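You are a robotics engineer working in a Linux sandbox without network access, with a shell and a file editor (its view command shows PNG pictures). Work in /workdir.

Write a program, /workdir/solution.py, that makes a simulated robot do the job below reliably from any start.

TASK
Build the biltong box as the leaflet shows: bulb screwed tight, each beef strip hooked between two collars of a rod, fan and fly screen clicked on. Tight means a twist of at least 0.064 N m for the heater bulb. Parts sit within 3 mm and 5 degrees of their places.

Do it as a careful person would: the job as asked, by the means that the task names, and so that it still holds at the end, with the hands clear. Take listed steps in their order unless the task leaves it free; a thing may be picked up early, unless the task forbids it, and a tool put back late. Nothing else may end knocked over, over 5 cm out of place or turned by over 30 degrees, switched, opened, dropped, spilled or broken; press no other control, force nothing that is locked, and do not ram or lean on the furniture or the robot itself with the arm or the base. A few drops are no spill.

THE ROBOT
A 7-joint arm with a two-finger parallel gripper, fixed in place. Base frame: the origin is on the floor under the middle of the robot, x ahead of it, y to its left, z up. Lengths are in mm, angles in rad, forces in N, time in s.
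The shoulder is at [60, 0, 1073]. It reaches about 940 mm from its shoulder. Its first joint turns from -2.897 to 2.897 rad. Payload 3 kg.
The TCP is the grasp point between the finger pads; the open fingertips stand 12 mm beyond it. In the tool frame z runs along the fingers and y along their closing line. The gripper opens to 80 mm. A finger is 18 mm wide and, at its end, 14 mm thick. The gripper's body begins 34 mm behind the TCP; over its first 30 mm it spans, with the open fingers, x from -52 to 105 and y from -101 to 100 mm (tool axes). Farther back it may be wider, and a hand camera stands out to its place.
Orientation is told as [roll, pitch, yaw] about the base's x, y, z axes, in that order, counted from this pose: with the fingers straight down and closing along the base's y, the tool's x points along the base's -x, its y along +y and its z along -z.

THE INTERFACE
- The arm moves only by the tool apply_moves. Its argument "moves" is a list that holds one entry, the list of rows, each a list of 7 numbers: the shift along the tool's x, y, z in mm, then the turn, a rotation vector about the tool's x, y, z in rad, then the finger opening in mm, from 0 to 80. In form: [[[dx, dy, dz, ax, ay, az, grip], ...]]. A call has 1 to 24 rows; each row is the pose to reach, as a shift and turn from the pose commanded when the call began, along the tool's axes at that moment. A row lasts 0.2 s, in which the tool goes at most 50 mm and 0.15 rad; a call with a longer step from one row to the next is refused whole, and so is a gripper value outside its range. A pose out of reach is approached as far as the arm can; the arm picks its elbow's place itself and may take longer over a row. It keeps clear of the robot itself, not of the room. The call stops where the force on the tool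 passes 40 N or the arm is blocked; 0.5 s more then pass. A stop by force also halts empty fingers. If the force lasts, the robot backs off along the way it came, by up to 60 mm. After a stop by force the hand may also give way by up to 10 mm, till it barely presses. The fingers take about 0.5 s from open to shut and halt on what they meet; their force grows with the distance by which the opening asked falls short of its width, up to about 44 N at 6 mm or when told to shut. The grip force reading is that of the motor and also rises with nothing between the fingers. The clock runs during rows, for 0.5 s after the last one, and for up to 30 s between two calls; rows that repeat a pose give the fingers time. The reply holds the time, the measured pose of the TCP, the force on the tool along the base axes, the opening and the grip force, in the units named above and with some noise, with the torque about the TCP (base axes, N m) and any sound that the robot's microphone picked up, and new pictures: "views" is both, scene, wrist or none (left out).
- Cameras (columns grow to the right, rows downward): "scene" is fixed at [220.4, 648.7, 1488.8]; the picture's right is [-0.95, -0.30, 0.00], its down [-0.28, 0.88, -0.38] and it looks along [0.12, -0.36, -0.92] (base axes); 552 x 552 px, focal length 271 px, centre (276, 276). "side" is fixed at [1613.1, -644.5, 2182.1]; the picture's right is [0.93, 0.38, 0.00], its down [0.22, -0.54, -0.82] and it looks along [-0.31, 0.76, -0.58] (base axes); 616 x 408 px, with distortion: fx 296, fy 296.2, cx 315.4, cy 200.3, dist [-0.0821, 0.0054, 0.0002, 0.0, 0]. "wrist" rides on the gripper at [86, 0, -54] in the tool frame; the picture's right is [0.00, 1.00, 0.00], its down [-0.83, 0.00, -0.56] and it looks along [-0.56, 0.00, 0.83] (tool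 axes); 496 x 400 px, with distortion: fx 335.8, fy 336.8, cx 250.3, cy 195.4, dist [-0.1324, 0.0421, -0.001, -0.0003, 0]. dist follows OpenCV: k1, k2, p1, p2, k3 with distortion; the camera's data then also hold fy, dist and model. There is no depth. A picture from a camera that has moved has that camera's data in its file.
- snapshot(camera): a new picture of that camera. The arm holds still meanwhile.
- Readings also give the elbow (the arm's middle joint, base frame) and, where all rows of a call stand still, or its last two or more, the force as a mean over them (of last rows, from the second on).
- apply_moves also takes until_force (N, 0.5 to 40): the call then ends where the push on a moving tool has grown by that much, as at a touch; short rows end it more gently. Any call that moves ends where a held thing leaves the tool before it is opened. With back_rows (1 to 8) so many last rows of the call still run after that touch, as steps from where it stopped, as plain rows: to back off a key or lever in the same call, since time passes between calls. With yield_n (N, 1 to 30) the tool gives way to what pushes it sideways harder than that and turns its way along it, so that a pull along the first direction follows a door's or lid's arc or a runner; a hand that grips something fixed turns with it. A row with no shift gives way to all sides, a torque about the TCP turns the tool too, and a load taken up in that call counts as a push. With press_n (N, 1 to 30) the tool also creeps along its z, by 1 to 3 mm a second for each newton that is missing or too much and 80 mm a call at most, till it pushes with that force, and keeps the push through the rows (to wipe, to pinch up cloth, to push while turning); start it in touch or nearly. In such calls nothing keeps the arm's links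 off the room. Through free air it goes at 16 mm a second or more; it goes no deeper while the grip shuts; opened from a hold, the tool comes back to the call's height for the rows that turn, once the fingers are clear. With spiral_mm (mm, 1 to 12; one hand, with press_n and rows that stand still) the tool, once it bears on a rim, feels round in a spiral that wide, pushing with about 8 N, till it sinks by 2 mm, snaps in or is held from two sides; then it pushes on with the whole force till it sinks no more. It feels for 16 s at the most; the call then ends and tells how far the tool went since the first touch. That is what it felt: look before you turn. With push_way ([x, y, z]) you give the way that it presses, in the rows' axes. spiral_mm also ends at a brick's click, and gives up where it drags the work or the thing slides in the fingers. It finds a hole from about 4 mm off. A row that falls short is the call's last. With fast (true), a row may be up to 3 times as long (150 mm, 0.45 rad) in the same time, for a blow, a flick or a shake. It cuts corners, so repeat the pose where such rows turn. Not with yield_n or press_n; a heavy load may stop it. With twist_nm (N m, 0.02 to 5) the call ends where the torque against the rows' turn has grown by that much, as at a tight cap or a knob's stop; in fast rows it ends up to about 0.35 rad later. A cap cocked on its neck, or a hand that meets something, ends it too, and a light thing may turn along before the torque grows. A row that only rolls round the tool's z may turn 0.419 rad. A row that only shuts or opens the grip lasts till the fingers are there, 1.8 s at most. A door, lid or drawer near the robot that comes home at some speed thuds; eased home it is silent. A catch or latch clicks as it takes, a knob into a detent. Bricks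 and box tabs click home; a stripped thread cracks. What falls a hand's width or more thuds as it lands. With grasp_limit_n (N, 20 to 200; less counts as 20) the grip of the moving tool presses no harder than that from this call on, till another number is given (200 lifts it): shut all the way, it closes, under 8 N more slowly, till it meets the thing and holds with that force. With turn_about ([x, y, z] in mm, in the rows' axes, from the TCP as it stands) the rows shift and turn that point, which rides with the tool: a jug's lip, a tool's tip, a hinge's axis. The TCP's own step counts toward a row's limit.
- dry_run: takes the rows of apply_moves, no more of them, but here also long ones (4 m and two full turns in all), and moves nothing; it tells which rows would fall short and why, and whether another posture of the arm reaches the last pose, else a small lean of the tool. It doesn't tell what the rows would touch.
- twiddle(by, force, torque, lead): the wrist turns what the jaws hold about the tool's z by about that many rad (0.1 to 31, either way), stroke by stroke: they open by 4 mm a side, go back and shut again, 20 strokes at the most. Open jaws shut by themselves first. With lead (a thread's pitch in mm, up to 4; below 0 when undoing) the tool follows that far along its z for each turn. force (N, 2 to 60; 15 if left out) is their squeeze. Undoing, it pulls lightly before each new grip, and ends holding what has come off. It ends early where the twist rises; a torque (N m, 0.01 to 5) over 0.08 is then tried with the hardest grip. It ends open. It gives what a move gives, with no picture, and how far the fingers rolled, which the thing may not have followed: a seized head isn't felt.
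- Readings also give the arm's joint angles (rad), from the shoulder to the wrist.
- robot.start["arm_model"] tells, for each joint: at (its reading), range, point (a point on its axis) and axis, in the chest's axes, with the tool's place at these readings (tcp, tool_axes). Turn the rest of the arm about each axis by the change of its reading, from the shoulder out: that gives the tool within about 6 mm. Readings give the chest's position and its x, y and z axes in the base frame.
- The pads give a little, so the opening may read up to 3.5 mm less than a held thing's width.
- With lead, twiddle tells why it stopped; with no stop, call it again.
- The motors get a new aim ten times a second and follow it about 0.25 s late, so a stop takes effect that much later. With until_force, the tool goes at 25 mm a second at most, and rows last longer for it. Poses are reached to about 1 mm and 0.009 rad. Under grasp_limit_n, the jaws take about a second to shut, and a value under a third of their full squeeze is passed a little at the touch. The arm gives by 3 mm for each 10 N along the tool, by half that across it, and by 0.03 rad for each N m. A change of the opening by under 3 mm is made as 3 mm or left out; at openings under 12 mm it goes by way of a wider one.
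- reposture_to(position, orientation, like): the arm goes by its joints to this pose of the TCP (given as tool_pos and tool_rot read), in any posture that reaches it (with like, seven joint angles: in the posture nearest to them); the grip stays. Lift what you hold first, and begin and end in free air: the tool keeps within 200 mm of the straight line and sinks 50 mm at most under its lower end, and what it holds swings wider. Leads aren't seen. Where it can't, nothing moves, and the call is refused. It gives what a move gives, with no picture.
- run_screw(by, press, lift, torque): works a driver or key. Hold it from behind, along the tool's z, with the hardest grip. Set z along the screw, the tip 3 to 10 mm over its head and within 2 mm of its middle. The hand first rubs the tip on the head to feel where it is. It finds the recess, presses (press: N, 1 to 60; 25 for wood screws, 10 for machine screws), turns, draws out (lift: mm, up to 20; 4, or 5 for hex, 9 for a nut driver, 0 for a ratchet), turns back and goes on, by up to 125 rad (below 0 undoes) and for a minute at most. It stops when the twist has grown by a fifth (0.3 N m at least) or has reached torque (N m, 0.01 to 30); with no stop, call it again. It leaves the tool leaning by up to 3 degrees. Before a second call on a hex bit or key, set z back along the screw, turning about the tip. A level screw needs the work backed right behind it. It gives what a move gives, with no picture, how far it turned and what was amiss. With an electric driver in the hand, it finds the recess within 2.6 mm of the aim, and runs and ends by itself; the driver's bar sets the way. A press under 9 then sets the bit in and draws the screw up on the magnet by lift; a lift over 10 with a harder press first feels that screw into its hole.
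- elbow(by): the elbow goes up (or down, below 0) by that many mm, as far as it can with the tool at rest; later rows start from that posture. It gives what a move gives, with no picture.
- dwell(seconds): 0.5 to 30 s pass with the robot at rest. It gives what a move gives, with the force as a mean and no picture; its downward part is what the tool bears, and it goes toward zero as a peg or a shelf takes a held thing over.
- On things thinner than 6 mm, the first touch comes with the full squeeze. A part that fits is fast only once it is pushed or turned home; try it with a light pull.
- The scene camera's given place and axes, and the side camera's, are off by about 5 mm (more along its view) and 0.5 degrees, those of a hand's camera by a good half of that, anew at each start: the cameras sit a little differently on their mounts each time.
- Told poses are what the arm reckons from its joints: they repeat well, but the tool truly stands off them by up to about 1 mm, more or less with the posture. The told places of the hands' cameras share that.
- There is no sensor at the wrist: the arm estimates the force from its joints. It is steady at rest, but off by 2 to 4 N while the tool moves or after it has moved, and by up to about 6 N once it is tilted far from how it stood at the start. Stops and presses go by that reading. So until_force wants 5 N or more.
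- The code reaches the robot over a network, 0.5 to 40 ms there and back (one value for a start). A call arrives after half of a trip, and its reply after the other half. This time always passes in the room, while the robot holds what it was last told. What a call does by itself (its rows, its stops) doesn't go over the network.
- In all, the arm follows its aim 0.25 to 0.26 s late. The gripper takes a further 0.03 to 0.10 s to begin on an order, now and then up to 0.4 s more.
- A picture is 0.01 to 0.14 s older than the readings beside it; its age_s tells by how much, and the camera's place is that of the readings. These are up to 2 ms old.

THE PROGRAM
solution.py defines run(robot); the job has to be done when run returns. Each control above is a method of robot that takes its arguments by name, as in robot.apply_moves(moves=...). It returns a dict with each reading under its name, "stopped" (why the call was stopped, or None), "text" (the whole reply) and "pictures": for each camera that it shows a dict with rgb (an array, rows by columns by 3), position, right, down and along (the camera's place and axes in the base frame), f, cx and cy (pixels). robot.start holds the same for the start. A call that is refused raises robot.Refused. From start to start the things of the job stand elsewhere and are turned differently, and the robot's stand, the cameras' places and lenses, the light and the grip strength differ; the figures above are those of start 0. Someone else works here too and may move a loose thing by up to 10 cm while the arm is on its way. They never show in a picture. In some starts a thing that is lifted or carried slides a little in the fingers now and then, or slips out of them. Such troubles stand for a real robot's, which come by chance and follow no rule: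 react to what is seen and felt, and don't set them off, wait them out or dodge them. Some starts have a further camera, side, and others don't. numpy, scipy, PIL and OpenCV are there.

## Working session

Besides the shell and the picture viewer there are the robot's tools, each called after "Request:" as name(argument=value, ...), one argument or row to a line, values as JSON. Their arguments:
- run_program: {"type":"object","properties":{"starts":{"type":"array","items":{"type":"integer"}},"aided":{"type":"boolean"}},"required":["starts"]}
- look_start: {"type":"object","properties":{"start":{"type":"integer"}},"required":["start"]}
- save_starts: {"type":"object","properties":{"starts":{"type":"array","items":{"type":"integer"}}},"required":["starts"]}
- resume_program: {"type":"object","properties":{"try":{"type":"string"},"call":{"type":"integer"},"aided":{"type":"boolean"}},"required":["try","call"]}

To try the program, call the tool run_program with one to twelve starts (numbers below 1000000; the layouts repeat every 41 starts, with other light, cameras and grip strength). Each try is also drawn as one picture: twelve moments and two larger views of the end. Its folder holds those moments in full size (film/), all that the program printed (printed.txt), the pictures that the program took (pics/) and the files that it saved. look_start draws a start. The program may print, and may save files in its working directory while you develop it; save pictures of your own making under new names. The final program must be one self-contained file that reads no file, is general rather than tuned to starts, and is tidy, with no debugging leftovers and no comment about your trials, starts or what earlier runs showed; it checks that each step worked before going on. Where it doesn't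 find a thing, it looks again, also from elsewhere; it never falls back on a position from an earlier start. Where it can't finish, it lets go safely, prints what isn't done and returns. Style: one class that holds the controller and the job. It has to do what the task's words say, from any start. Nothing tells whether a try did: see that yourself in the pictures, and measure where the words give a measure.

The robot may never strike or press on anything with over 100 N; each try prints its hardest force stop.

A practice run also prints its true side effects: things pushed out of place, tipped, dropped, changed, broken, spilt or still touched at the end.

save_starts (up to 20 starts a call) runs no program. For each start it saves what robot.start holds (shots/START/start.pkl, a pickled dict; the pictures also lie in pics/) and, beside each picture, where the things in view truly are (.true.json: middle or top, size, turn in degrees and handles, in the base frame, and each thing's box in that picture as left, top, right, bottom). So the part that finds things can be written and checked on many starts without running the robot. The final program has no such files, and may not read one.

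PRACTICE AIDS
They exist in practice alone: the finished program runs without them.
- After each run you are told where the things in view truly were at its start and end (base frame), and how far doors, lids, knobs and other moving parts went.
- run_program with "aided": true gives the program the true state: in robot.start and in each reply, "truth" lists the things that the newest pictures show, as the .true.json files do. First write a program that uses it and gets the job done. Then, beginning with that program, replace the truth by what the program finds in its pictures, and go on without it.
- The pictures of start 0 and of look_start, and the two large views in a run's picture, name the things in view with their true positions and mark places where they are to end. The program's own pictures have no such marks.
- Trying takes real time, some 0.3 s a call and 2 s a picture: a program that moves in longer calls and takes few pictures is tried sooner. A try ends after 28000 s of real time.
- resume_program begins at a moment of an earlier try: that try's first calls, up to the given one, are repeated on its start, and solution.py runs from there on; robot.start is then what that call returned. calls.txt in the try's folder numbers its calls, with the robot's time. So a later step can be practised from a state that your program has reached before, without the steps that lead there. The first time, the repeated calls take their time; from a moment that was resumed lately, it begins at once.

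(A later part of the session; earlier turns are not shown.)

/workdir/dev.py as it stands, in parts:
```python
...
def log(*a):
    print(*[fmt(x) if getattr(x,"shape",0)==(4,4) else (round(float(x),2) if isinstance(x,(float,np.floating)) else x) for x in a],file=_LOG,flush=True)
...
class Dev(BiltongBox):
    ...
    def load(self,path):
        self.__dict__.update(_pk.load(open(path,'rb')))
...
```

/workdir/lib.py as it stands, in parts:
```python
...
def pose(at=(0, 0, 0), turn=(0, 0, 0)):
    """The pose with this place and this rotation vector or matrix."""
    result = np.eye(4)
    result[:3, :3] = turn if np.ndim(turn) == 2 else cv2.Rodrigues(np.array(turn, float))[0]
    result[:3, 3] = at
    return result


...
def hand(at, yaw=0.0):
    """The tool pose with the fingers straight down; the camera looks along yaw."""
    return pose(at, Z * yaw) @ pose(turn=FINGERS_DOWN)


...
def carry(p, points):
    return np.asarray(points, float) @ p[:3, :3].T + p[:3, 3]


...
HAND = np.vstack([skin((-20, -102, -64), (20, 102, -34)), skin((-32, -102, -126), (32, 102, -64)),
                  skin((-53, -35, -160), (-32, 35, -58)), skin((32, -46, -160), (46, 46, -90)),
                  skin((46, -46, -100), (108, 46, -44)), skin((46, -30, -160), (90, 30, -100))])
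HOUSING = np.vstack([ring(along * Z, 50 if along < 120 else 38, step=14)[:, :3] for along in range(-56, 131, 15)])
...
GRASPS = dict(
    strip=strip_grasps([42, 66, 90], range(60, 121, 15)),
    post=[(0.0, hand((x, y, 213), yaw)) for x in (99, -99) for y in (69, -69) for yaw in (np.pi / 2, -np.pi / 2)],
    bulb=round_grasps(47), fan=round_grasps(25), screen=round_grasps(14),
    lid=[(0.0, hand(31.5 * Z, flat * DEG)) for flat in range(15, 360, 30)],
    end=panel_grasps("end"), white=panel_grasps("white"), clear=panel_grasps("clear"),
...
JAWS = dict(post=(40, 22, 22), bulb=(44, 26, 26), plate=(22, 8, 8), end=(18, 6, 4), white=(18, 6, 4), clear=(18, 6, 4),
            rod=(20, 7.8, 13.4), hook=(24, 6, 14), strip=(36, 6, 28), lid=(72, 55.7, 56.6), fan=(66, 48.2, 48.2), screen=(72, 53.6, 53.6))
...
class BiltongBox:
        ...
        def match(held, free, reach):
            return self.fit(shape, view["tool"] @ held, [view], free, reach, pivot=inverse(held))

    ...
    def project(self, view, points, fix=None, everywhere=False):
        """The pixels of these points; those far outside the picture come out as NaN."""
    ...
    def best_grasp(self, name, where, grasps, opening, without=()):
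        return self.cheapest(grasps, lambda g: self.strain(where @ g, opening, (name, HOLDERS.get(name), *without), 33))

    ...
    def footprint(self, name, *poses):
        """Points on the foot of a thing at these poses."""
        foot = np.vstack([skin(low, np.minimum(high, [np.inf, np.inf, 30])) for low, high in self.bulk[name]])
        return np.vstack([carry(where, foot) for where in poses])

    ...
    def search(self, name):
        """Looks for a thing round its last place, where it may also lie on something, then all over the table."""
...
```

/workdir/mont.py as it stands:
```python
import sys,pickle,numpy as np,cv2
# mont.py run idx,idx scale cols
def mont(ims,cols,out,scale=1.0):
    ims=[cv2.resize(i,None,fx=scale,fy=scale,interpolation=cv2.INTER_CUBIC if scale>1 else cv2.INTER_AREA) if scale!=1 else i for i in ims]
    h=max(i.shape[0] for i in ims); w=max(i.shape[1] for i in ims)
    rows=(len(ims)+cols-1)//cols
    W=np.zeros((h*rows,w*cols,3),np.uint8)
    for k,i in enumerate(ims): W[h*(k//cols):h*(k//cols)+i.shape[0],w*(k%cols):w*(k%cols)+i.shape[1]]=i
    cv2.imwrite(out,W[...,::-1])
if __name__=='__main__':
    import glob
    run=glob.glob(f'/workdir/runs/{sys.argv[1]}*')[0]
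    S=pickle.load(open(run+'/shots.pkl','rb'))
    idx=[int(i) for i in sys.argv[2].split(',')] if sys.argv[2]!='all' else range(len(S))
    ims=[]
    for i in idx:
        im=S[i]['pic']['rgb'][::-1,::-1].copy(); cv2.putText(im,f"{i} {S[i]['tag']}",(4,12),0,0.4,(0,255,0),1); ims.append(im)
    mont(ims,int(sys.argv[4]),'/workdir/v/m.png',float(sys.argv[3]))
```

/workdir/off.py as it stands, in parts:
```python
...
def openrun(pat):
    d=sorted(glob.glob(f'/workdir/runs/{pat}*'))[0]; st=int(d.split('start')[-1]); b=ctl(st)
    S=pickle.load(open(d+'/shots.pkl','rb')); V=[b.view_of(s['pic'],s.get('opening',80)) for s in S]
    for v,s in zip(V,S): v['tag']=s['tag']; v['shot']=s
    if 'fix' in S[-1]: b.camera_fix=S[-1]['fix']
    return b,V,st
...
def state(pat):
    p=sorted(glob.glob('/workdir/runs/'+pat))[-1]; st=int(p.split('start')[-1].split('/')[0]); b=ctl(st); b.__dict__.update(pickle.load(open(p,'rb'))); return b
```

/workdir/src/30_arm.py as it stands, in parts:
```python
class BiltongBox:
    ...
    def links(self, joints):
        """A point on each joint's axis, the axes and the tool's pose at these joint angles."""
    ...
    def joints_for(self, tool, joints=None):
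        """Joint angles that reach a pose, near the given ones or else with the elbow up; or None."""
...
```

View /workdir/runs/048_start15/film.png

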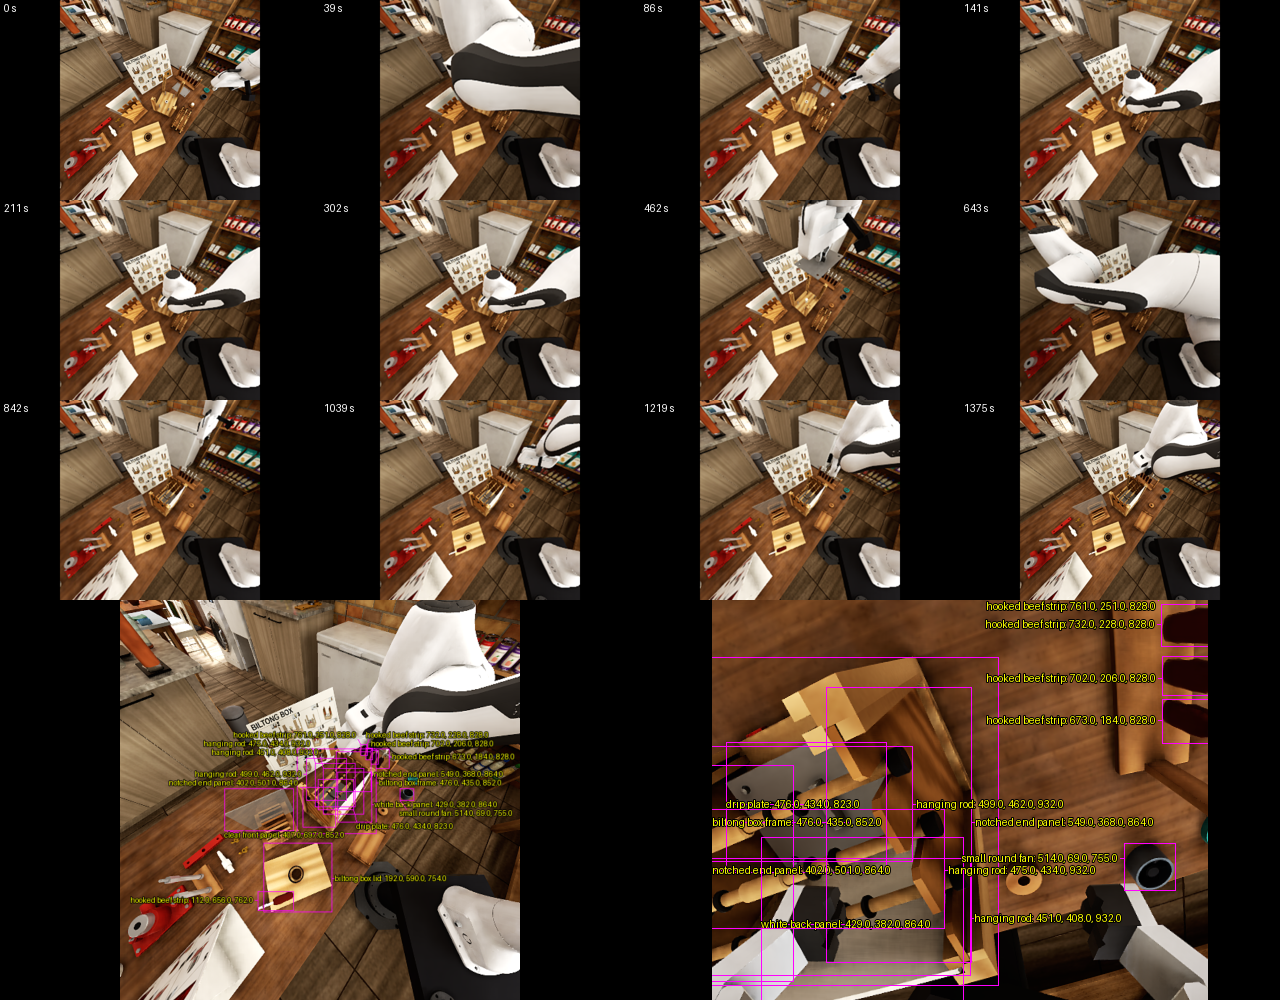

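```bash
cd /workdir && cat lay.py truth.py | head -50; python3 - <<'EOF'
import json,glob
names={}
for f in glob.glob('/workdir/shots/*/pics/*.true.json')+glob.glob('/workdir/shots/*/*.true.json'):
    d=json.load(open(f)); T=d if isinstance(d,list) else d.get('things',d)
    for t in T: names.setdefault(t['name'],[]).append(t)
for k,v in names.items(): print(k,len(v),v[0].get('size'),v[0].get('centre',v[0].get('top')))
EOF
grep -n "^\[\(77[0-9]\|78[0-9]\|79[0-9]\) " runs/048_start42/log.txt | cut -c1-200; grep -n "^\[\(32[5-9]\|33[0-9]\|3[5-9][0-9]\|40[0-9]\) " runs/048_start18/log.txt | cut -c1-220 | tail -42
```

```text
from off import *
def layout(s):
    T=truth(s); b=ctl(s)
    def away(p,loc):
        return p@spin(Z,np.pi*(abs(wrap(yaw_of(p)+loc-b.azimuth(p[:3,3])))>np.pi/2))
    W=away(tp(T['white back panel'][0]),np.pi/2)
    ys=[carry(inverse(W),t['centre'])[1] for k in('notched end panel','clear front panel','white back panel') for t in T[k]]
    H=T['hooked beef strip']; S=away(pose([*np.mean([h['centre'][:2] for h in H],0),740],Z*H[0]['yaw']*DEG),0)
    R=T['hanging rod']; C=pose([*np.mean([h['centre'][:2] for h in R],0),740],Z*R[0]['yaw']*DEG)
    return b,dict(frame=tp(T['biltong box frame'][0])@shift(y=1.5),rack=W@shift(y=np.mean(ys)),lid=tp(T['biltong box lid'][0]),plate=tp(T['drip plate'][0]),stand=S,cradle=C),ys
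HALF=dict(frame=(110,80),rack=(94.5,84),lid=(110,80),plate=(83,53),stand=(120,40),cradle=(111,50))
def drawlay(b,L,extra=(),tag=''):
    im=np.full((380,380,3),255,np.uint8); az=b.azimuth(L['frame'][:3,3]); R=inverse(pose([*b.shoulder[:2],740],Z*az))
    def px(p): q=carry(R,p); return np.c_[190-q[:,1]*.38,400-(q[:,0]-100)*.45*.38/.45-60].astype(np.int32)
    for r,c in ((803,(0,160,0)),(746,(0,0,200))):
        t=np.linspace(-1,1,60)+az; cv2.polylines(im,[px(np.c_[60+r*np.cos(t),r*np.sin(t),t])],False,c,1)
    for k,p in list(L.items())+list(extra):
        x,y=HALF[k]; col=(0,0,0) if p is L[k] else (255,0,0)
        cv2.polylines(im,[px(carry(p,[(x,y,0),(x,-y,0),(-x,-y,0),(-x,y,0)]))],True,col,1)
        if k=='rack':
            for yy,w in((-60,64),(-20,64),(20,94),(60,94)): cv2.polylines(im,[px(carry(p,[(w,yy,0),(-w,yy,0)]))],False,(200,100,0) if p is L[k] else col,1)
        if k=='frame': cv2.polylines(im,[px(carry(p,[(88,69,0),(-88,69,0)]))],False,(200,100,0),2)
    cv2.putText(im,tag,(4,14),0,.5,(0,0,0),1); return im
if __name__=='__main__':
    ims=[]
    for s in range(20):
        b,L,ys=layout(s); r=lambda p:np.linalg.norm(p[:2,3]-b.shoulder[:2]); rel=lambda p,l:np.degrees(wrap(yaw_of(p)+l-b.azimuth(p[:3,3])))
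        print(s,f"rack r {r(L['rack']):.0f} rel {rel(L['rack'],np.pi/2):.0f} az {np.degrees(b.azimuth(L['rack'][:3,3])):.0f}| frame r {r(L['frame']):.0f} rel {rel(L['frame'],np.pi/2):.0f} | stand r {r(L['stand']):.0f} rel {rel(L['stand'],0):.0f} | plate r {r(L['plate']):.0f} lid r {r(L['lid']):.0f} rods r {r(L['cradle']):.0f}",np.round(ys))
        ims.append(drawlay(b,L,tag=str(s)))
    mont(ims,5,'v/m.png')
import json,glob,numpy as np
def truth(s):
    d={}
    for f in glob.glob(f'/workdir/shots/{s}/pics/*.true.json'):
        for t in json.load(open(f))['things']:
            d[(t['name'],tuple(t['centre']))]=t
    out={}
    for k,t in sorted(d.items()): out.setdefault(k[0],[]).append(t)
    return out
biltong box frame 59 [220.0, 163.0, 224.0] [470.0, 454.0, 852.0]
drip plate 59 [166.0, 106.0, 19.0] [674.0, 324.0, 749.0]
notched end panel 118 [129.0, 4.0, 200.0] [299.0, 647.0, 852.0]
clear front panel 59 [189.0, 4.0, 200.0] [366.0, 691.0, 852.0]
white back panel 59 [189.0, 4.0, 200.0] [400.0, 713.0, 852.0]
hanging rod 177 [222.0, 14.0, 14.0] [317.0, 315.0, 758.0]
hooked beef strip 354 [24.0, 19.0, 120.0] [638.0, 113.0, 828.0]
biltong box lid 59 [220.0, 160.0, 28.0] [137.0, 552.0, 754.0]
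355:[771 p117] sits lid 0.8 [ 0.29 -1.14 -0.84] yaw 0.21 z [-0.0004, 0.0031, 1.0]
356:[771 p117] DUMP lid
357:[771 p117] chose fan 0.03 [ 0.  0. 25.] yaw -160.00 z [0.0, 0.0, -1.0]
358:[775 p118] fan 0.88 [514.97 154.38 740.  ] yaw 0.00 z [0.0, 0.0, 1.0]
359:[778 p118] took fan z 25.6 F [ 0.6 -1.3 -0.1] T [0.12 0.03 0.26] op 46.5 35.7 q3 -0.11  
360:[780 p118] NOTE stopped in row 4: the held thing left the tool; the commanded pose is now the measured one heard: thud
361:[780 p118] TROUBLE the fan the fan slipped out of the fingers
362:[781 p118] chose fan 0.03 [ 0.  0. 25.] yaw 180.00 z [0.0, 0.0, -1.0]
363:[785 p119] fan 0.0 [514.86 154.5  739.72] yaw 20.00 z [0.0, 0.0, 1.0]
364:[791 p121] fan 0.43 [589.54  95.73 740.  ] yaw 0.00 z [0.0, 0.0, 1.0]
365:[791 p121] fan 0.47 [594.65  94.96 736.18] yaw -1.49 z [-0.1036, 0.0518, 0.9933]
366:[791 p121] fan 0.16 [642.55 159.67 752.32] yaw 0.10 z [-0.1134, 0.0811, 0.9902]
367:[791 p121] fan 0.15 [350.59  33.45 737.76] yaw 6.57 z [-0.0862, 0.0723, 0.9937]
368:[791 p121] fan 0.09 [400.55  43.3  737.9 ] yaw -2.17 z [-0.1009, 0.0014, 0.9949]
369:[791 p121] fan 0.13 [512.57  66.05 735.88] yaw 8.92 z [0.05, -0.0439, 0.9978]
370:[791 p121] fan 0.16 [683.63 112.31 733.9 ] yaw -3.76 z [0.0186, 0.0028, 0.9998]
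371:[791 p121] fan 0.12 [666.56  37.97 739.14] yaw 1.23 z [-0.0069, 0.0725, 0.9973]
372:[791 p121] fan 0.09 [649.31  50.61 740.76] yaw -0.71 z [0.049, 0.0434, 0.9979]
373:[791 p121] fan 0.41 [578.14 100.6  759.61] yaw -1.02 z [-0.06, 0.0633, 0.9962]
374:[791 p121] fan 0.14 [501.96   5.54 754.87] yaw -3.91 z [0.0242, -0.0165, 0.9996]
375:[791 p121] fan 0.47 [575.71  89.55 771.95] yaw -2.13 z [-0.013, -0.0028, 0.9999]
376:[791 p121] fan 0.13 [597.68  59.94 753.5 ] yaw 2.71 z [-0.0269, -0.0448, 0.9986]
377:[791 p121] fan 0.18 [350.92  34.01 740.76] yaw -0.02 z [-0.0914, 0.0732, 0.9931]
378:[791 p121] fan 0.17 [614.82  79.81 756.68] yaw 1.66 z [0.0706, -0.014, 0.9974]
379:[791 p121] fan 0.17 [666.01  36.48 744.56] yaw 1.81 z [0.0029, -0.1364, 0.9907]
380:[791 p121] fan 0.21 [545.04  88.45 751.56] yaw -0.01 z [-0.2042, -0.0774, 0.9759]
381:[791 p121] fan 0.42 [574.5  102.45 764.78] yaw -6.65 z [-0.035, 0.0368, 0.9987]
382:[791 p121] fan 0.45 [575.34  89.28 772.56] yaw -4.85 z [-0.009, 0.0047, 0.9999]
383:[791 p121] fan 0.11 [649.54  40.83 761.79] yaw -1.06 z [0.0103, 0.0596, 0.9982]
384:[791 p121] fan 0.13 [496.78  10.95 765.79] yaw -7.68 z [0.032, -0.0249, 0.9992]
385:[791 p121] fan 0.16 [609.57  79.79 767.75] yaw -2.16 z [-0.0289, -0.0365, 0.9989]
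386:[791 p121] fan 0.08 [367.09  92.12 771.4 ] yaw -1.36 z [-0.0532, -0.0261, 0.9982]
387:[791 p121] fan 0.22 [595.88  98.27 751.37] yaw -5.12 z [0.0235, -0.003, 0.9997]
388:[791 p121] fan 0.15 [610.23 120.9  765.06] yaw 1.70 z [0.037, 0.0096, 0.9993]
389:[791 p121] fan 0.38 [567.07 105.84 774.91] yaw 4.32 z [0.0106, -0.0093, 0.9999]
390:[791 p121] fan 0.45 [574.28  89.06 773.96] yaw -1.25 z [0.0067, 0.0078, 0.9999]
391:[791 p121] fan 0.14 [512.21  -4.21 790.36] yaw -8.86 z [0.0289, 0.0033, 0.9996]
392:[791 p121] fan 0.08 [519.46  39.3  788.46] yaw -1.37 z [0.1063, 0.0127, 0.9943]
393:[791 p121] fan 0.23 [571.78 104.   791.32] yaw -9.30 z [0.123, -0.1023, 0.9871]
394:[791 p121] fan 0.12 [600.19 103.22 788.77] yaw -0.06 z [0.0602, 0.0358, 0.9975]
395:[791 p121] fan 0.06 [364.33  94.55 784.  ] yaw 1.55 z [-0.0161, -0.0194, 0.9997]
396:[791 p121] fan 0.19 [634.98 118.2  810.56] yaw -4.49 z [-0.0131, -0.0012, 0.9999]
397:[791 p121] fan 0.13 [684.95 185.56 817.89] yaw -0.11 z [0.0667, 0.0335, 0.9972]
398:[791 p121] fan 0.17 [669.54 169.3  817.04] yaw 3.03 z [0.009, -0.0061, 0.9999]
399:[791 p121] fan 0.27 [534.75 117.37 822.98] yaw -9.59 z [0.0754, -0.1687, 0.9828]
400:[791 p121] fan 0.25 [556.71  85.66 807.81] yaw -0.04 z [-0.0245, 0.0076, 0.9997]
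401:[791 p121] fan 0.13 [674.67  89.54 824.81] yaw 1.09 z [-0.0663, 0.0038, 0.9978]
402:[791 p121] fan 0.11 [539.64 -14.07 823.58] yaw 1.29 z [0.1733, 0.0321, 0.9844]
403:[791 p121] fan 0.15 [531.44  48.24 821.09] yaw 10.65 z [0.0582, -0.0339, 0.9977]
404:[791 p121] fan 0.11 [628.71  30.7  816.97] yaw 0.14 z [0.0488, 0.1592, 0.986]
405:[798 p123] fan 0.45 [598.66  92.45 733.65] yaw 1.74 z [-0.1586, 0.1255, 0.9793]
406:[798 p123] fan 0.56 [599.91  91.97 731.14] yaw 35.04 z [-0.169, 0.2253, 0.9595]
407:[798 p123] fan 0.08 [507.22  69.85 738.83] yaw 2.93 z [0.0243, -0.0925, 0.9954]
408:[798 p123] fan 0.11 [396.44  42.36 747.98] yaw 4.36 z [-0.0136, 0.1852, 0.9826]
409:[798 p123] fan 0.1 [507.55  -0.86 731.44] yaw -4.37 z [0.0648, -0.0488, 0.9967]
410:[798 p123] fan 0.15 [644.64 162.02 747.96] yaw 4.92 z [-0.0001, -0.1471, 0.9891]
411:[798 p123] fan 0.06 [520.87  65.34 741.12] yaw 0.07 z [-0.023, -0.03, 0.9993]
412:[798 p123] fan 0.12 [665.07  37.05 741.04] yaw -0.72 z [-0.0081, 0.1924, 0.9813]
413:[798 p123] fan 0.28 [595.31  93.3  747.54] yaw -3.94 z [-0.0776, -0.0626, 0.995]
414:[798 p123] fan 0.28 [584.51 108.7  758.05] yaw 14.20 z [-0.0477, 0.0787, 0.9958]
415:[798 p123] fan 0.1 [497.91   9.51 758.47] yaw -4.78 z [0.0409, -0.0307, 0.9987]
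416:[798 p123] fan 0.11 [507.38  70.69 746.35] yaw 9.84 z [0.0424, -0.0485, 0.9979]
417:[798 p123] fan 0.08 [525.93 111.72 754.79] yaw 0.13 z [0.0167, 0.0911, 0.9957]
418:[798 p123] fan 0.1 [399.35  43.22 757.99] yaw 6.48 z [0.0487, 0.0827, 0.9954]
419:[798 p123] fan 0.15 [553.96  78.09 756.62] yaw -15.66 z [-0.0057, -0.0032, 1.0]
420:[798 p123] fan 0.08 [513.63  -6.34 758.04] yaw -2.87 z [0.04, -0.0127, 0.9991]
421:[798 p123] fan 0.32 [594.17  87.57 766.29] yaw 6.27 z [-0.1272, -0.0439, 0.9909]
422:[798 p123] fan 0.31 [583.22 112.   762.78] yaw -4.09 z [-0.0593, 0.0505, 0.997]
423:[798 p123] fan 0.33 [575.28  89.41 772.52] yaw -8.37 z [-0.0064, 0.0003, 1.0]
424:[798 p123] fan 0.31 [574.61 101.39 763.99] yaw -7.10 z [-0.0167, 0.0742, 0.9971]
425:[798 p123] fan 0.12 [509.22  69.66 775.46] yaw 9.00 z [0.0633, -0.0405, 0.9972]
426:[798 p123] fan 0.19 [542.22  90.42 761.  ] yaw 11.32 z [-0.0373, 0.1087, 0.9934]
427:[798 p123] fan 0.09 [383.25 166.96 770.75] yaw 2.39 z [-0.1121, 0.1165, 0.9868]
428:[798 p123] fan 0.1 [444.33  96.98 769.59] yaw 1.10 z [-0.0417, -0.0122, 0.9991]
429:[798 p123] fan 0.22 [554.97 110.29 791.82] yaw 8.64 z [0.0659, -0.082, 0.9945]
430:[798 p123] fan 0.25 [566.28  89.2  787.41] yaw -1.38 z [0.0455, -0.0907, 0.9948]
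431:[798 p123] fan 0.24 [590.2   80.16 782.05] yaw 9.45 z [-0.1009, 0.0887, 0.9909]
432:[798 p123] fan 0.17 [545.49  91.81 795.03] yaw -7.05 z [-0.0169, 0.0302, 0.9994]
433:[798 p123] fan 0.21 [571.03 126.4  784.45] yaw -5.36 z [0.0181, -0.0957, 0.9952]
434:[798 p123] fan 0.05 [394.31 319.25 778.9 ] yaw 3.05 z [0.065, -0.0791, 0.9947]
435:[798 p123] fan 0.13 [551.89  68.93 790.21] yaw -2.13 z [-0.0125, 0.0287, 0.9995]
436:[798 p123] fan 0.12 [376.82   0.33 788.75] yaw -0.29 z [0.1236, -0.125, 0.9844]
437:[798 p123] fan 0.09 [429.66   8.36 819.55] yaw 3.72 z [0.059, -0.0342, 0.9977]
438:[798 p123] fan 0.11 [393.39 187.61 811.82] yaw -8.29 z [0.0305, -0.0774, 0.9965]
439:[798 p123] fan 0.16 [386.13  -0.02 814.84] yaw 11.31 z [0.0427, -0.0867, 0.9953]
440:[798 p123] fan 0.09 [641.29 173.31 823.76] yaw -0.64 z [0.1028, -0.0487, 0.9935]
441:[798 p123] fan 0.06 [590.76  12.17 823.27] yaw -0.02 z [-0.0552, 0.0563, 0.9969]
442:[798 p123] fan 0.14 [549.39  86.99 816.22] yaw 6.58 z [0.0033, -0.0015, 1.0]
443:[798 p123] fan 0.11 [650.81 133.08 817.02] yaw 4.23 z [-0.0191, 0.0118, 0.9997]
444:[798 p123] fan 0.1 [684.15 185.21 818.35] yaw 1.09 z [0.0733, 0.0357, 0.9967]
169:[327 p51] rack 0.53 [358.09 782.71 739.9 ] yaw -56.92 z [-0.0, 0.0, 1.0]
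170:[327 p51] end 0.83 [342.88 770.92 739.9 ] yaw -57.07 z [-0.0249, -0.0161, 0.9996]
171:[327 p51] end 0.28 [339.55 768.81 739.99] yaw -56.83 z [0.0259, 0.0169, 0.9995]
172:[327 p51] end 0.83 [342.94 770.97 739.92] yaw -57.07 z [-0.0252, -0.0164, 0.9995]
173:[327 p51] chose end 13.25 [  0.   0. 194.] yaw -0.00 z [-0.1392, 0.0, -0.9903]
174:[332 p51] took end z 193.6 F [2.  1.  0.9] T [-0.01  0.18  0.14] op 4.1 32.1 q3 0.4  
175:[333 p51] TROUBLE end panel 2 the arm was held up: it fell short
176:[339 p51] mouth 0 5.05 z 228.8 F [-1.1  3.  -0.2] T [-0.25  0.    0.14] op 4.1 32.0 q3 0.18  out of reach, approached as far as the arm can: row 9 (row 9: the arm is stretched; short by 3.0 mm and 0.0 rad)
178:[353 p53] rack 0.54 [358.14 782.74 739.9 ] yaw -56.71 z [-0.0, 0.0, 1.0]
179:[353 p53] end 0.82 [344.07 769.44 739.9 ] yaw -56.83 z [-0.0231, -0.0151, 0.9996]
180:[353 p53] end 0.29 [340.25 768.47 739.98] yaw -57.05 z [0.0242, 0.0159, 0.9996]
181:[353 p53] end 0.82 [344.15 769.49 739.93] yaw -56.83 z [-0.0235, -0.0154, 0.9996]
182:[353 p53] shove rack 151.7 [-0.  0.  0.] yaw 0.00 z [0.0, -0.0, 1.0]
183:[353 p53] shove rack 151.7 [-0.  0.  0.] yaw 0.00 z [0.0, -0.0, 1.0]
184:[353 p53] chose end 15.37 [  0.   0. 194.] yaw -0.00 z [-0.1392, 0.0, -0.9903]
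185:[358 p53] took end z 193.8 F [-0.9  1.1  0.3] T [-0.2   0.28  0.27] op 4.1 31.8 q3 0.2  
186:[359 p53] TROUBLE end panel 2 the arm was held up: it fell short
187:[365 p53] mouth 0 2.66 z 226.6 F [ 1.1  1.6 -0.3] T [-0.04  0.1   0.15] op 4.1 32.1 q3 0.15  out of reach, approached as far as the arm can: row 10 (row 10: the arm is stretched; short by 3.0 mm and 0.0 rad)
188:[370 p53] bottom 0.01 z 194.0 F [0.1 1.9 1. ] T [-0.06  0.09  0.01] op 4.1 31.8 q3 0.14 stopped in row 11: the force on th 
189:[379 p55] rack 0.52 [357.98 782.46 739.9 ] yaw -56.73 z [-0.0, 0.0, 1.0]
190:[379 p55] end 0.79 [344.32 768.74 739.9 ] yaw -56.76 z [-0.0229, -0.015, 0.9996]
191:[379 p55] end 0.28 [340.21 767.63 739.99] yaw -57.01 z [0.0269, 0.0177, 0.9995]
192:[379 p55] end 0.78 [344.41 768.8  739.93] yaw -56.76 z [-0.0234, -0.0153, 0.9996]
193:[379 p55] shove rack 152.14 [-0.  0.  0.] yaw 0.00 z [0.0, -0.0, 1.0]
194:[379 p55] shove rack 152.14 [-0.  0.  0.] yaw 0.00 z [0.0, -0.0, 1.0]
195:[379 p55] chose end 16.42 [  0.   0. 194.] yaw -0.00 z [-0.1392, 0.0, -0.9903]
196:[384 p55] took end z 194.1 F [-0.2  1.6 -0.2] T [-0.13  0.14 -0.03] op 3.8 32.4 q3 0.2  
197:[385 p55] TROUBLE end panel 2 the arm was held up: it fell short
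198:[391 p55] mouth 0 3.34 z 227.6 F [-0.2  0.9  0.5] T [-0.09  0.    0.04] op 3.8 31.9 q3 0.17  out of reach, approached as far as the arm can: row 9 (row 9: the arm is stretched; short by 3.0 mm and 0.0 rad)
199:[396 p55] bottom -0.08 z 194.2 F [0.4 0.8 0.8] T [-0.2   0.15  0.08] op 3.8 32.4 q3 0.14 stopped in row 11: the force on th 
200:[405 p57] rack 0.43 [357.88 782.66 739.9 ] yaw -56.69 z [-0.0, 0.0, 1.0]
201:[405 p57] end 0.35 [341.8  771.24 739.9 ] yaw -57.43 z [-0.0024, -0.0015, 1.0]
202:[405 p57] end 0.34 [343.15 772.24 739.84] yaw -55.45 z [0.0012, 0.0005, 1.0]
203:[405 p57] end 0.41 [342.08 768.33 739.86] yaw -57.64 z [-0.0262, -0.0172, 0.9995]
```

```bash
cd /workdir && python3 - <<'EOF'
import glob,re
for d in sorted(glob.glob('runs/0[34]*_start*')):
    try: L=open(d+'/log.txt').read().split('\n')
    except: continue
    P=open(d+'/printed.txt').read(); ev=[]; took=0
    for l in L:
        m=re.match(r'\[(\d+) p-?\d+\] (.*)',l)
        if not m: continue
        if m[2].startswith('took'): took=int(m[1])
        if 'left the tool' in l and 'DROPPED' not in l: row=re.search(r'row (\d+)',l)[1]; ev.append([int(m[1])-took,row,'thud'*('thud' in l)])
        if 'slipped out' in l and ev and len(ev[-1])==3: ev[-1].insert(0,re.search(r'the (\w+) slipped',l)[1])
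    if len(L)>150 or ev: print(d[5:],'DONE' if 'DONE' in P else (re.search('GAVE UP.*',P) or ['?'])[0],' '.join('%s+%s/r%s%s'%tuple(e) if len(e)==4 else str(e) for e in ev),end=' | ')
EOF
python3 mont.py 048_start42 120,121,122,123 1.0 2
```

```text
030_start0 DONE  | 030_start2 DONE  | 030_start3 DONE  | 033_start1 DONE  | 033_start4 GAVE UP panel0  | 033_start7 GAVE UP panel1 plate+1/r4 end+1/r7 | 034_start4 DONE  | 034_start5 DONE  | 034_start6 DONE  | 035_start10 DONE  | 035_start11 GAVE UP panel2 end+1/r5 | 035_start12 DONE  | 035_start13 GAVE UP plate [20, '19', 'thud'] | 035_start8 DONE plate+1/r4 | 035_start9 DONE  | 036_start11 DONE plate+1/r4 | 036_start13 DONE  | 036_start14 GAVE UP rod0  | 036_start15 GAVE UP strip2 hook+4/r5thud | 036_start17 DONE  | 036_start18 GAVE UP panel2 plate+2/r3 | 036_start19 DONE  | 036_start7 DONE lid+2/r5thud | 038_start10 DONE  | 038_start14 DONE  | 038_start16 DONE  | 038_start18 GAVE UP strip1 plate+2/r4 hook+4/r9thud | 038_start5 DONE  | 042_start18 ? hook+2/r1 | 046_start14 DONE  | 046_start15 GAVE UP lid  | 046_start18 GAVE UP panel1 [17, '18', ''] | 046_start4 GAVE UP panel0  | 048_start15 GAVE UP strip0 hook+4/r14thud | 048_start18 GAVE UP panel1  | 048_start4 DONE  | 048_start41 DONE  | 048_start42 GAVE UP fan plate+2/r4 hook+4/r10thud fan+2/r4thud | 048_start43 DONE  | 
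```

View /workdir/v/m.png

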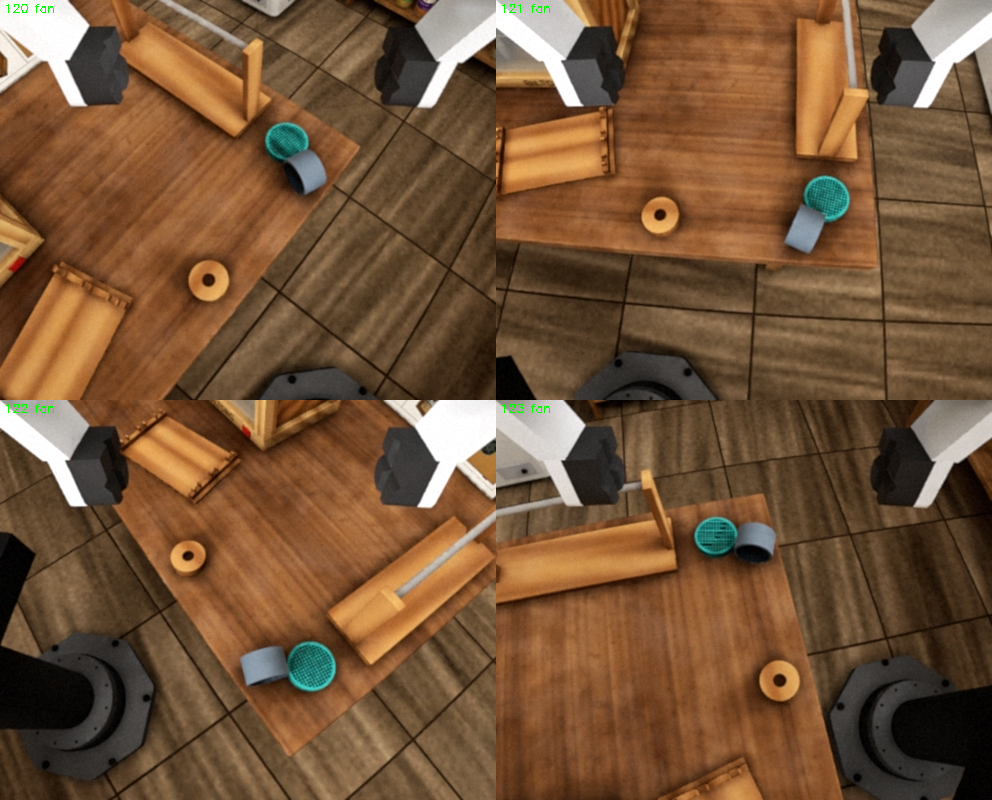

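```bash
cd /workdir && cat > t30.py <<'EOF'
from off import *
b,V,st=openrun('048_start42')
ims=[]
def crop(v,p,r=45):
    c=b.project(v,np.array([p]))[0]
    if not np.all(np.isfinite(c)) or c.min()<20 or c[0]>476 or c[1]>380: return
    im=cv2.getRectSubPix(v['rgb'],(2*r,2*r),tuple(map(float,c))); im=(255*(np.clip(im,0,255)/255)**0.55).astype(np.uint8)
    ims.append(cv2.resize(im[::-1,::-1],(220,220),interpolation=cv2.INTER_CUBIC))
crop(V[118],(515,154.4,755),60)
for i in (120,121,122,123,124,125,126,127,128,129,130): crop(V[i],(545,83,764),32)
mont(ims[:10],5,'v/m.png')
EOF
python3 t30.py
```

```text
(no output)
```

View /workdir/v/m.png

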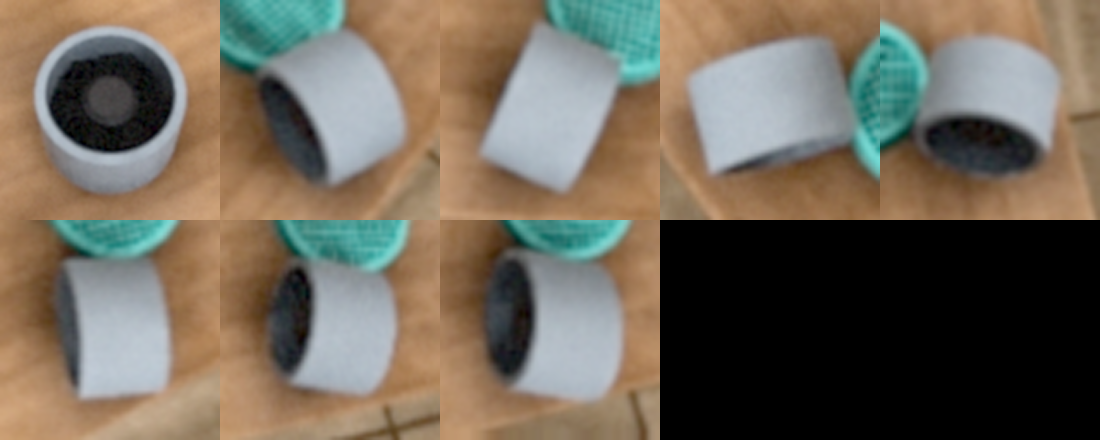

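```bash
cd /workdir && cat > t31.py <<'EOF'
from off import *
from scipy.spatial import ConvexHull
def zone(b):
    pts=np.vstack([b.footprint(n,p) for n,p in b.place.items()]+[b.shoulder])[:,:2]
    return ConvexHull(pts).equations
def outside(b,E,tool):
    j=b.joints_for(tool); points,axes,_=b.links(j)
    h=carry(pose(points[5], np.c_[axes[4], np.cross(axes[5], axes[4]), axes[5]]), HOUSING)
    P=np.vstack([h,carry(tool,HAND)]); P=P[P[:,2]<740+260]
    if not len(P): return -99,0
    d=(P[:,:2]@E[:,:2].T+E[:,2]).max(1); return round(d.max()),round(P[d.argmax(),2]-740)
b=state('048_start15/state_survey*'); E=zone(b)
j=np.array([1.527, 0.935, 0.019, 1.187, -0.183, 1.499, -0.283]); t=b.links(j)[2]
print('hit',outside(b,E,t))
points,axes,_=b.links(j); h=carry(pose(points[5], np.c_[axes[4], np.cross(axes[5], axes[4]), axes[5]]), HOUSING); print(points[5],axes[5],h[:,2].min()-740,(h[:,:2]@E[:,:2].T+E[:,2]).max())
for st in range(20):
    P=sorted(glob.glob(f'/workdir/runs/*_start{st}/state_survey*')); b=state(P[-1][len('/workdir/runs/'):]); 
    try: E=zone(b)
    except Exception as e: print(st,e); continue
    o=[]
    for n in ('bulb','plate','lid','fan','screen'):
        g=b.best_grasp(n,b.place[n],GRASPS[n],JAWS[n][0])[1]
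        if g is not None: o.append((n,)+outside(b,E,b.place[n]@g))
    o.append(('tight',)+max(outside(b,E,b.place['frame']@hand(75*Z,y)) for y in (np.pi/2,-np.pi/2)))
    o.append(('hook',)+max(outside(b,E,b.place['stand']@hand((x,0,147),y)) for y in (0,np.pi) for x in (-92,92) if b.joints_for(b.place['stand']@hand((x,0,147),y)) is not None))
    print(st,' '.join('%s %d@%d'%x for x in o))
EOF
python3 t31.py
```

```text
Traceback (most recent call last):
  File "/workdir/t31.py", line 12, in <module>
    b=state('048_start15/state_survey*'); E=zone(b)
                                            ~~~~^^^
  File "/workdir/t31.py", line 4, in zone
    pts=np.vstack([b.footprint(n,p) for n,p in b.place.items()]+[b.shoulder])[:,:2]
                   ~~~~~~~~~~~^^^^^
  File "/workdir/lib.py", line 901, in footprint
    foot = np.vstack([skin(low, np.minimum(high, [np.inf, np.inf, 30])) for low, high in self.bulk[name]])
                      ~~~~^^^^^^^^^^^^^^^^^^^^^^^^^^^^^^^^^^^^^^^^^^^^^
  File "/workdir/lib.py", line 316, in skin
    axes = [np.linspace(a, b, int((b - a) / step) + 2) for a, b in zip(low, high)]
            ~~~~~~~~~~~^^^^^^^^^^^^^^^^^^^^^^^^^^^^^^^
ValueError: Number of samples, -4, must be non-negative.
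```

```bash
cd /workdir && sed -i 's/b.footprint(n,p) for n,p in b.place.items()/carry(p,skin(*b.bulk[n][0],500)) for n,p in b.place.items()/' t31.py && python3 t31.py
```

```text
hit (102, 258)
[  81.97  673.21 1063.71] [-0.99 -0.06 -0.14] 258.9424277719419 128.919039979972
0 bulb -59@173 plate -69@121 lid 13@234 fan 17@151 screen 75@140 tight -12@175 hook 53@248
1 bulb -56@173 plate -28@131 lid 17@232 fan 7@151 screen 82@135 tight -13@175 hook 80@247
2 bulb -28@249 plate -26@131 lid 23@238 fan 15@151 screen 73@140 tight -37@175 hook 80@247
3 bulb -26@173 plate 19@139 lid 15@237 fan -52@151 screen 87@114 tight -42@175 hook 75@247
4 bulb -46@173 plate 22@131 lid 20@235 fan -62@151 screen 40@114 tight -28@175 hook 77@247
5 bulb -51@173 plate -24@131 lid 10@239 fan 18@151 screen 101@99 tight 5@175 hook 80@247
6 bulb -86@254 plate -50@89 lid 32@235 fan 2@151 screen 88@114 tight -17@175 hook 62@248
7 bulb -60@260 lid 25@238 fan -2@151 screen 89@114 tight -55@175 hook 79@247
8 bulb -59@233 plate 25@121 lid 21@239 fan 9@151 screen 100@99 tight -80@175 hook 80@247
9 bulb -67@147 plate -25@131 lid 21@241 fan 11@151 screen 87@114 tight -45@175 hook 62@248
10 bulb -12@173 plate -59@158 lid 22@232 fan 52@151 screen 79@140 tight -66@175 hook 80@247
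11 bulb -28@173 plate 19@131 lid 24@236 fan -90@84 screen 92@99 tight -94@175 hook 79@247
12 bulb -81@255 plate -51@121 lid 14@234 fan 13@125 screen 86@114 tight -65@175 hook 80@247
13 bulb -78@256 plate -29@122 lid 19@237 fan 3@151 screen 45@140 tight -29@175 hook 80@247
14 bulb -47@246 plate -62@131 lid 45@245 fan 25@151 screen 72@140 tight -106@201 hook 77@247
15 bulb -102@257 plate -66@89 lid 33@233 fan 14@151 screen 80@140 tight -87@175 hook 78@247
16 bulb -33@173 plate -16@131 lid 19@242 fan 8@151 screen 101@99 tight -34@175 hook 80@247
17 bulb -100@252 plate -25@122 lid 15@158 fan -21@151 screen 76@114 tight -47@175 hook 80@247
18 bulb -46@173 plate -4@131 lid 18@233 fan -63@125 screen 29@140 tight -72@201 hook 77@247
19 bulb 4@173 plate -13@131 lid 24@239 fan -22@151 screen 81@128 tight -28@176 hook 80@247
```

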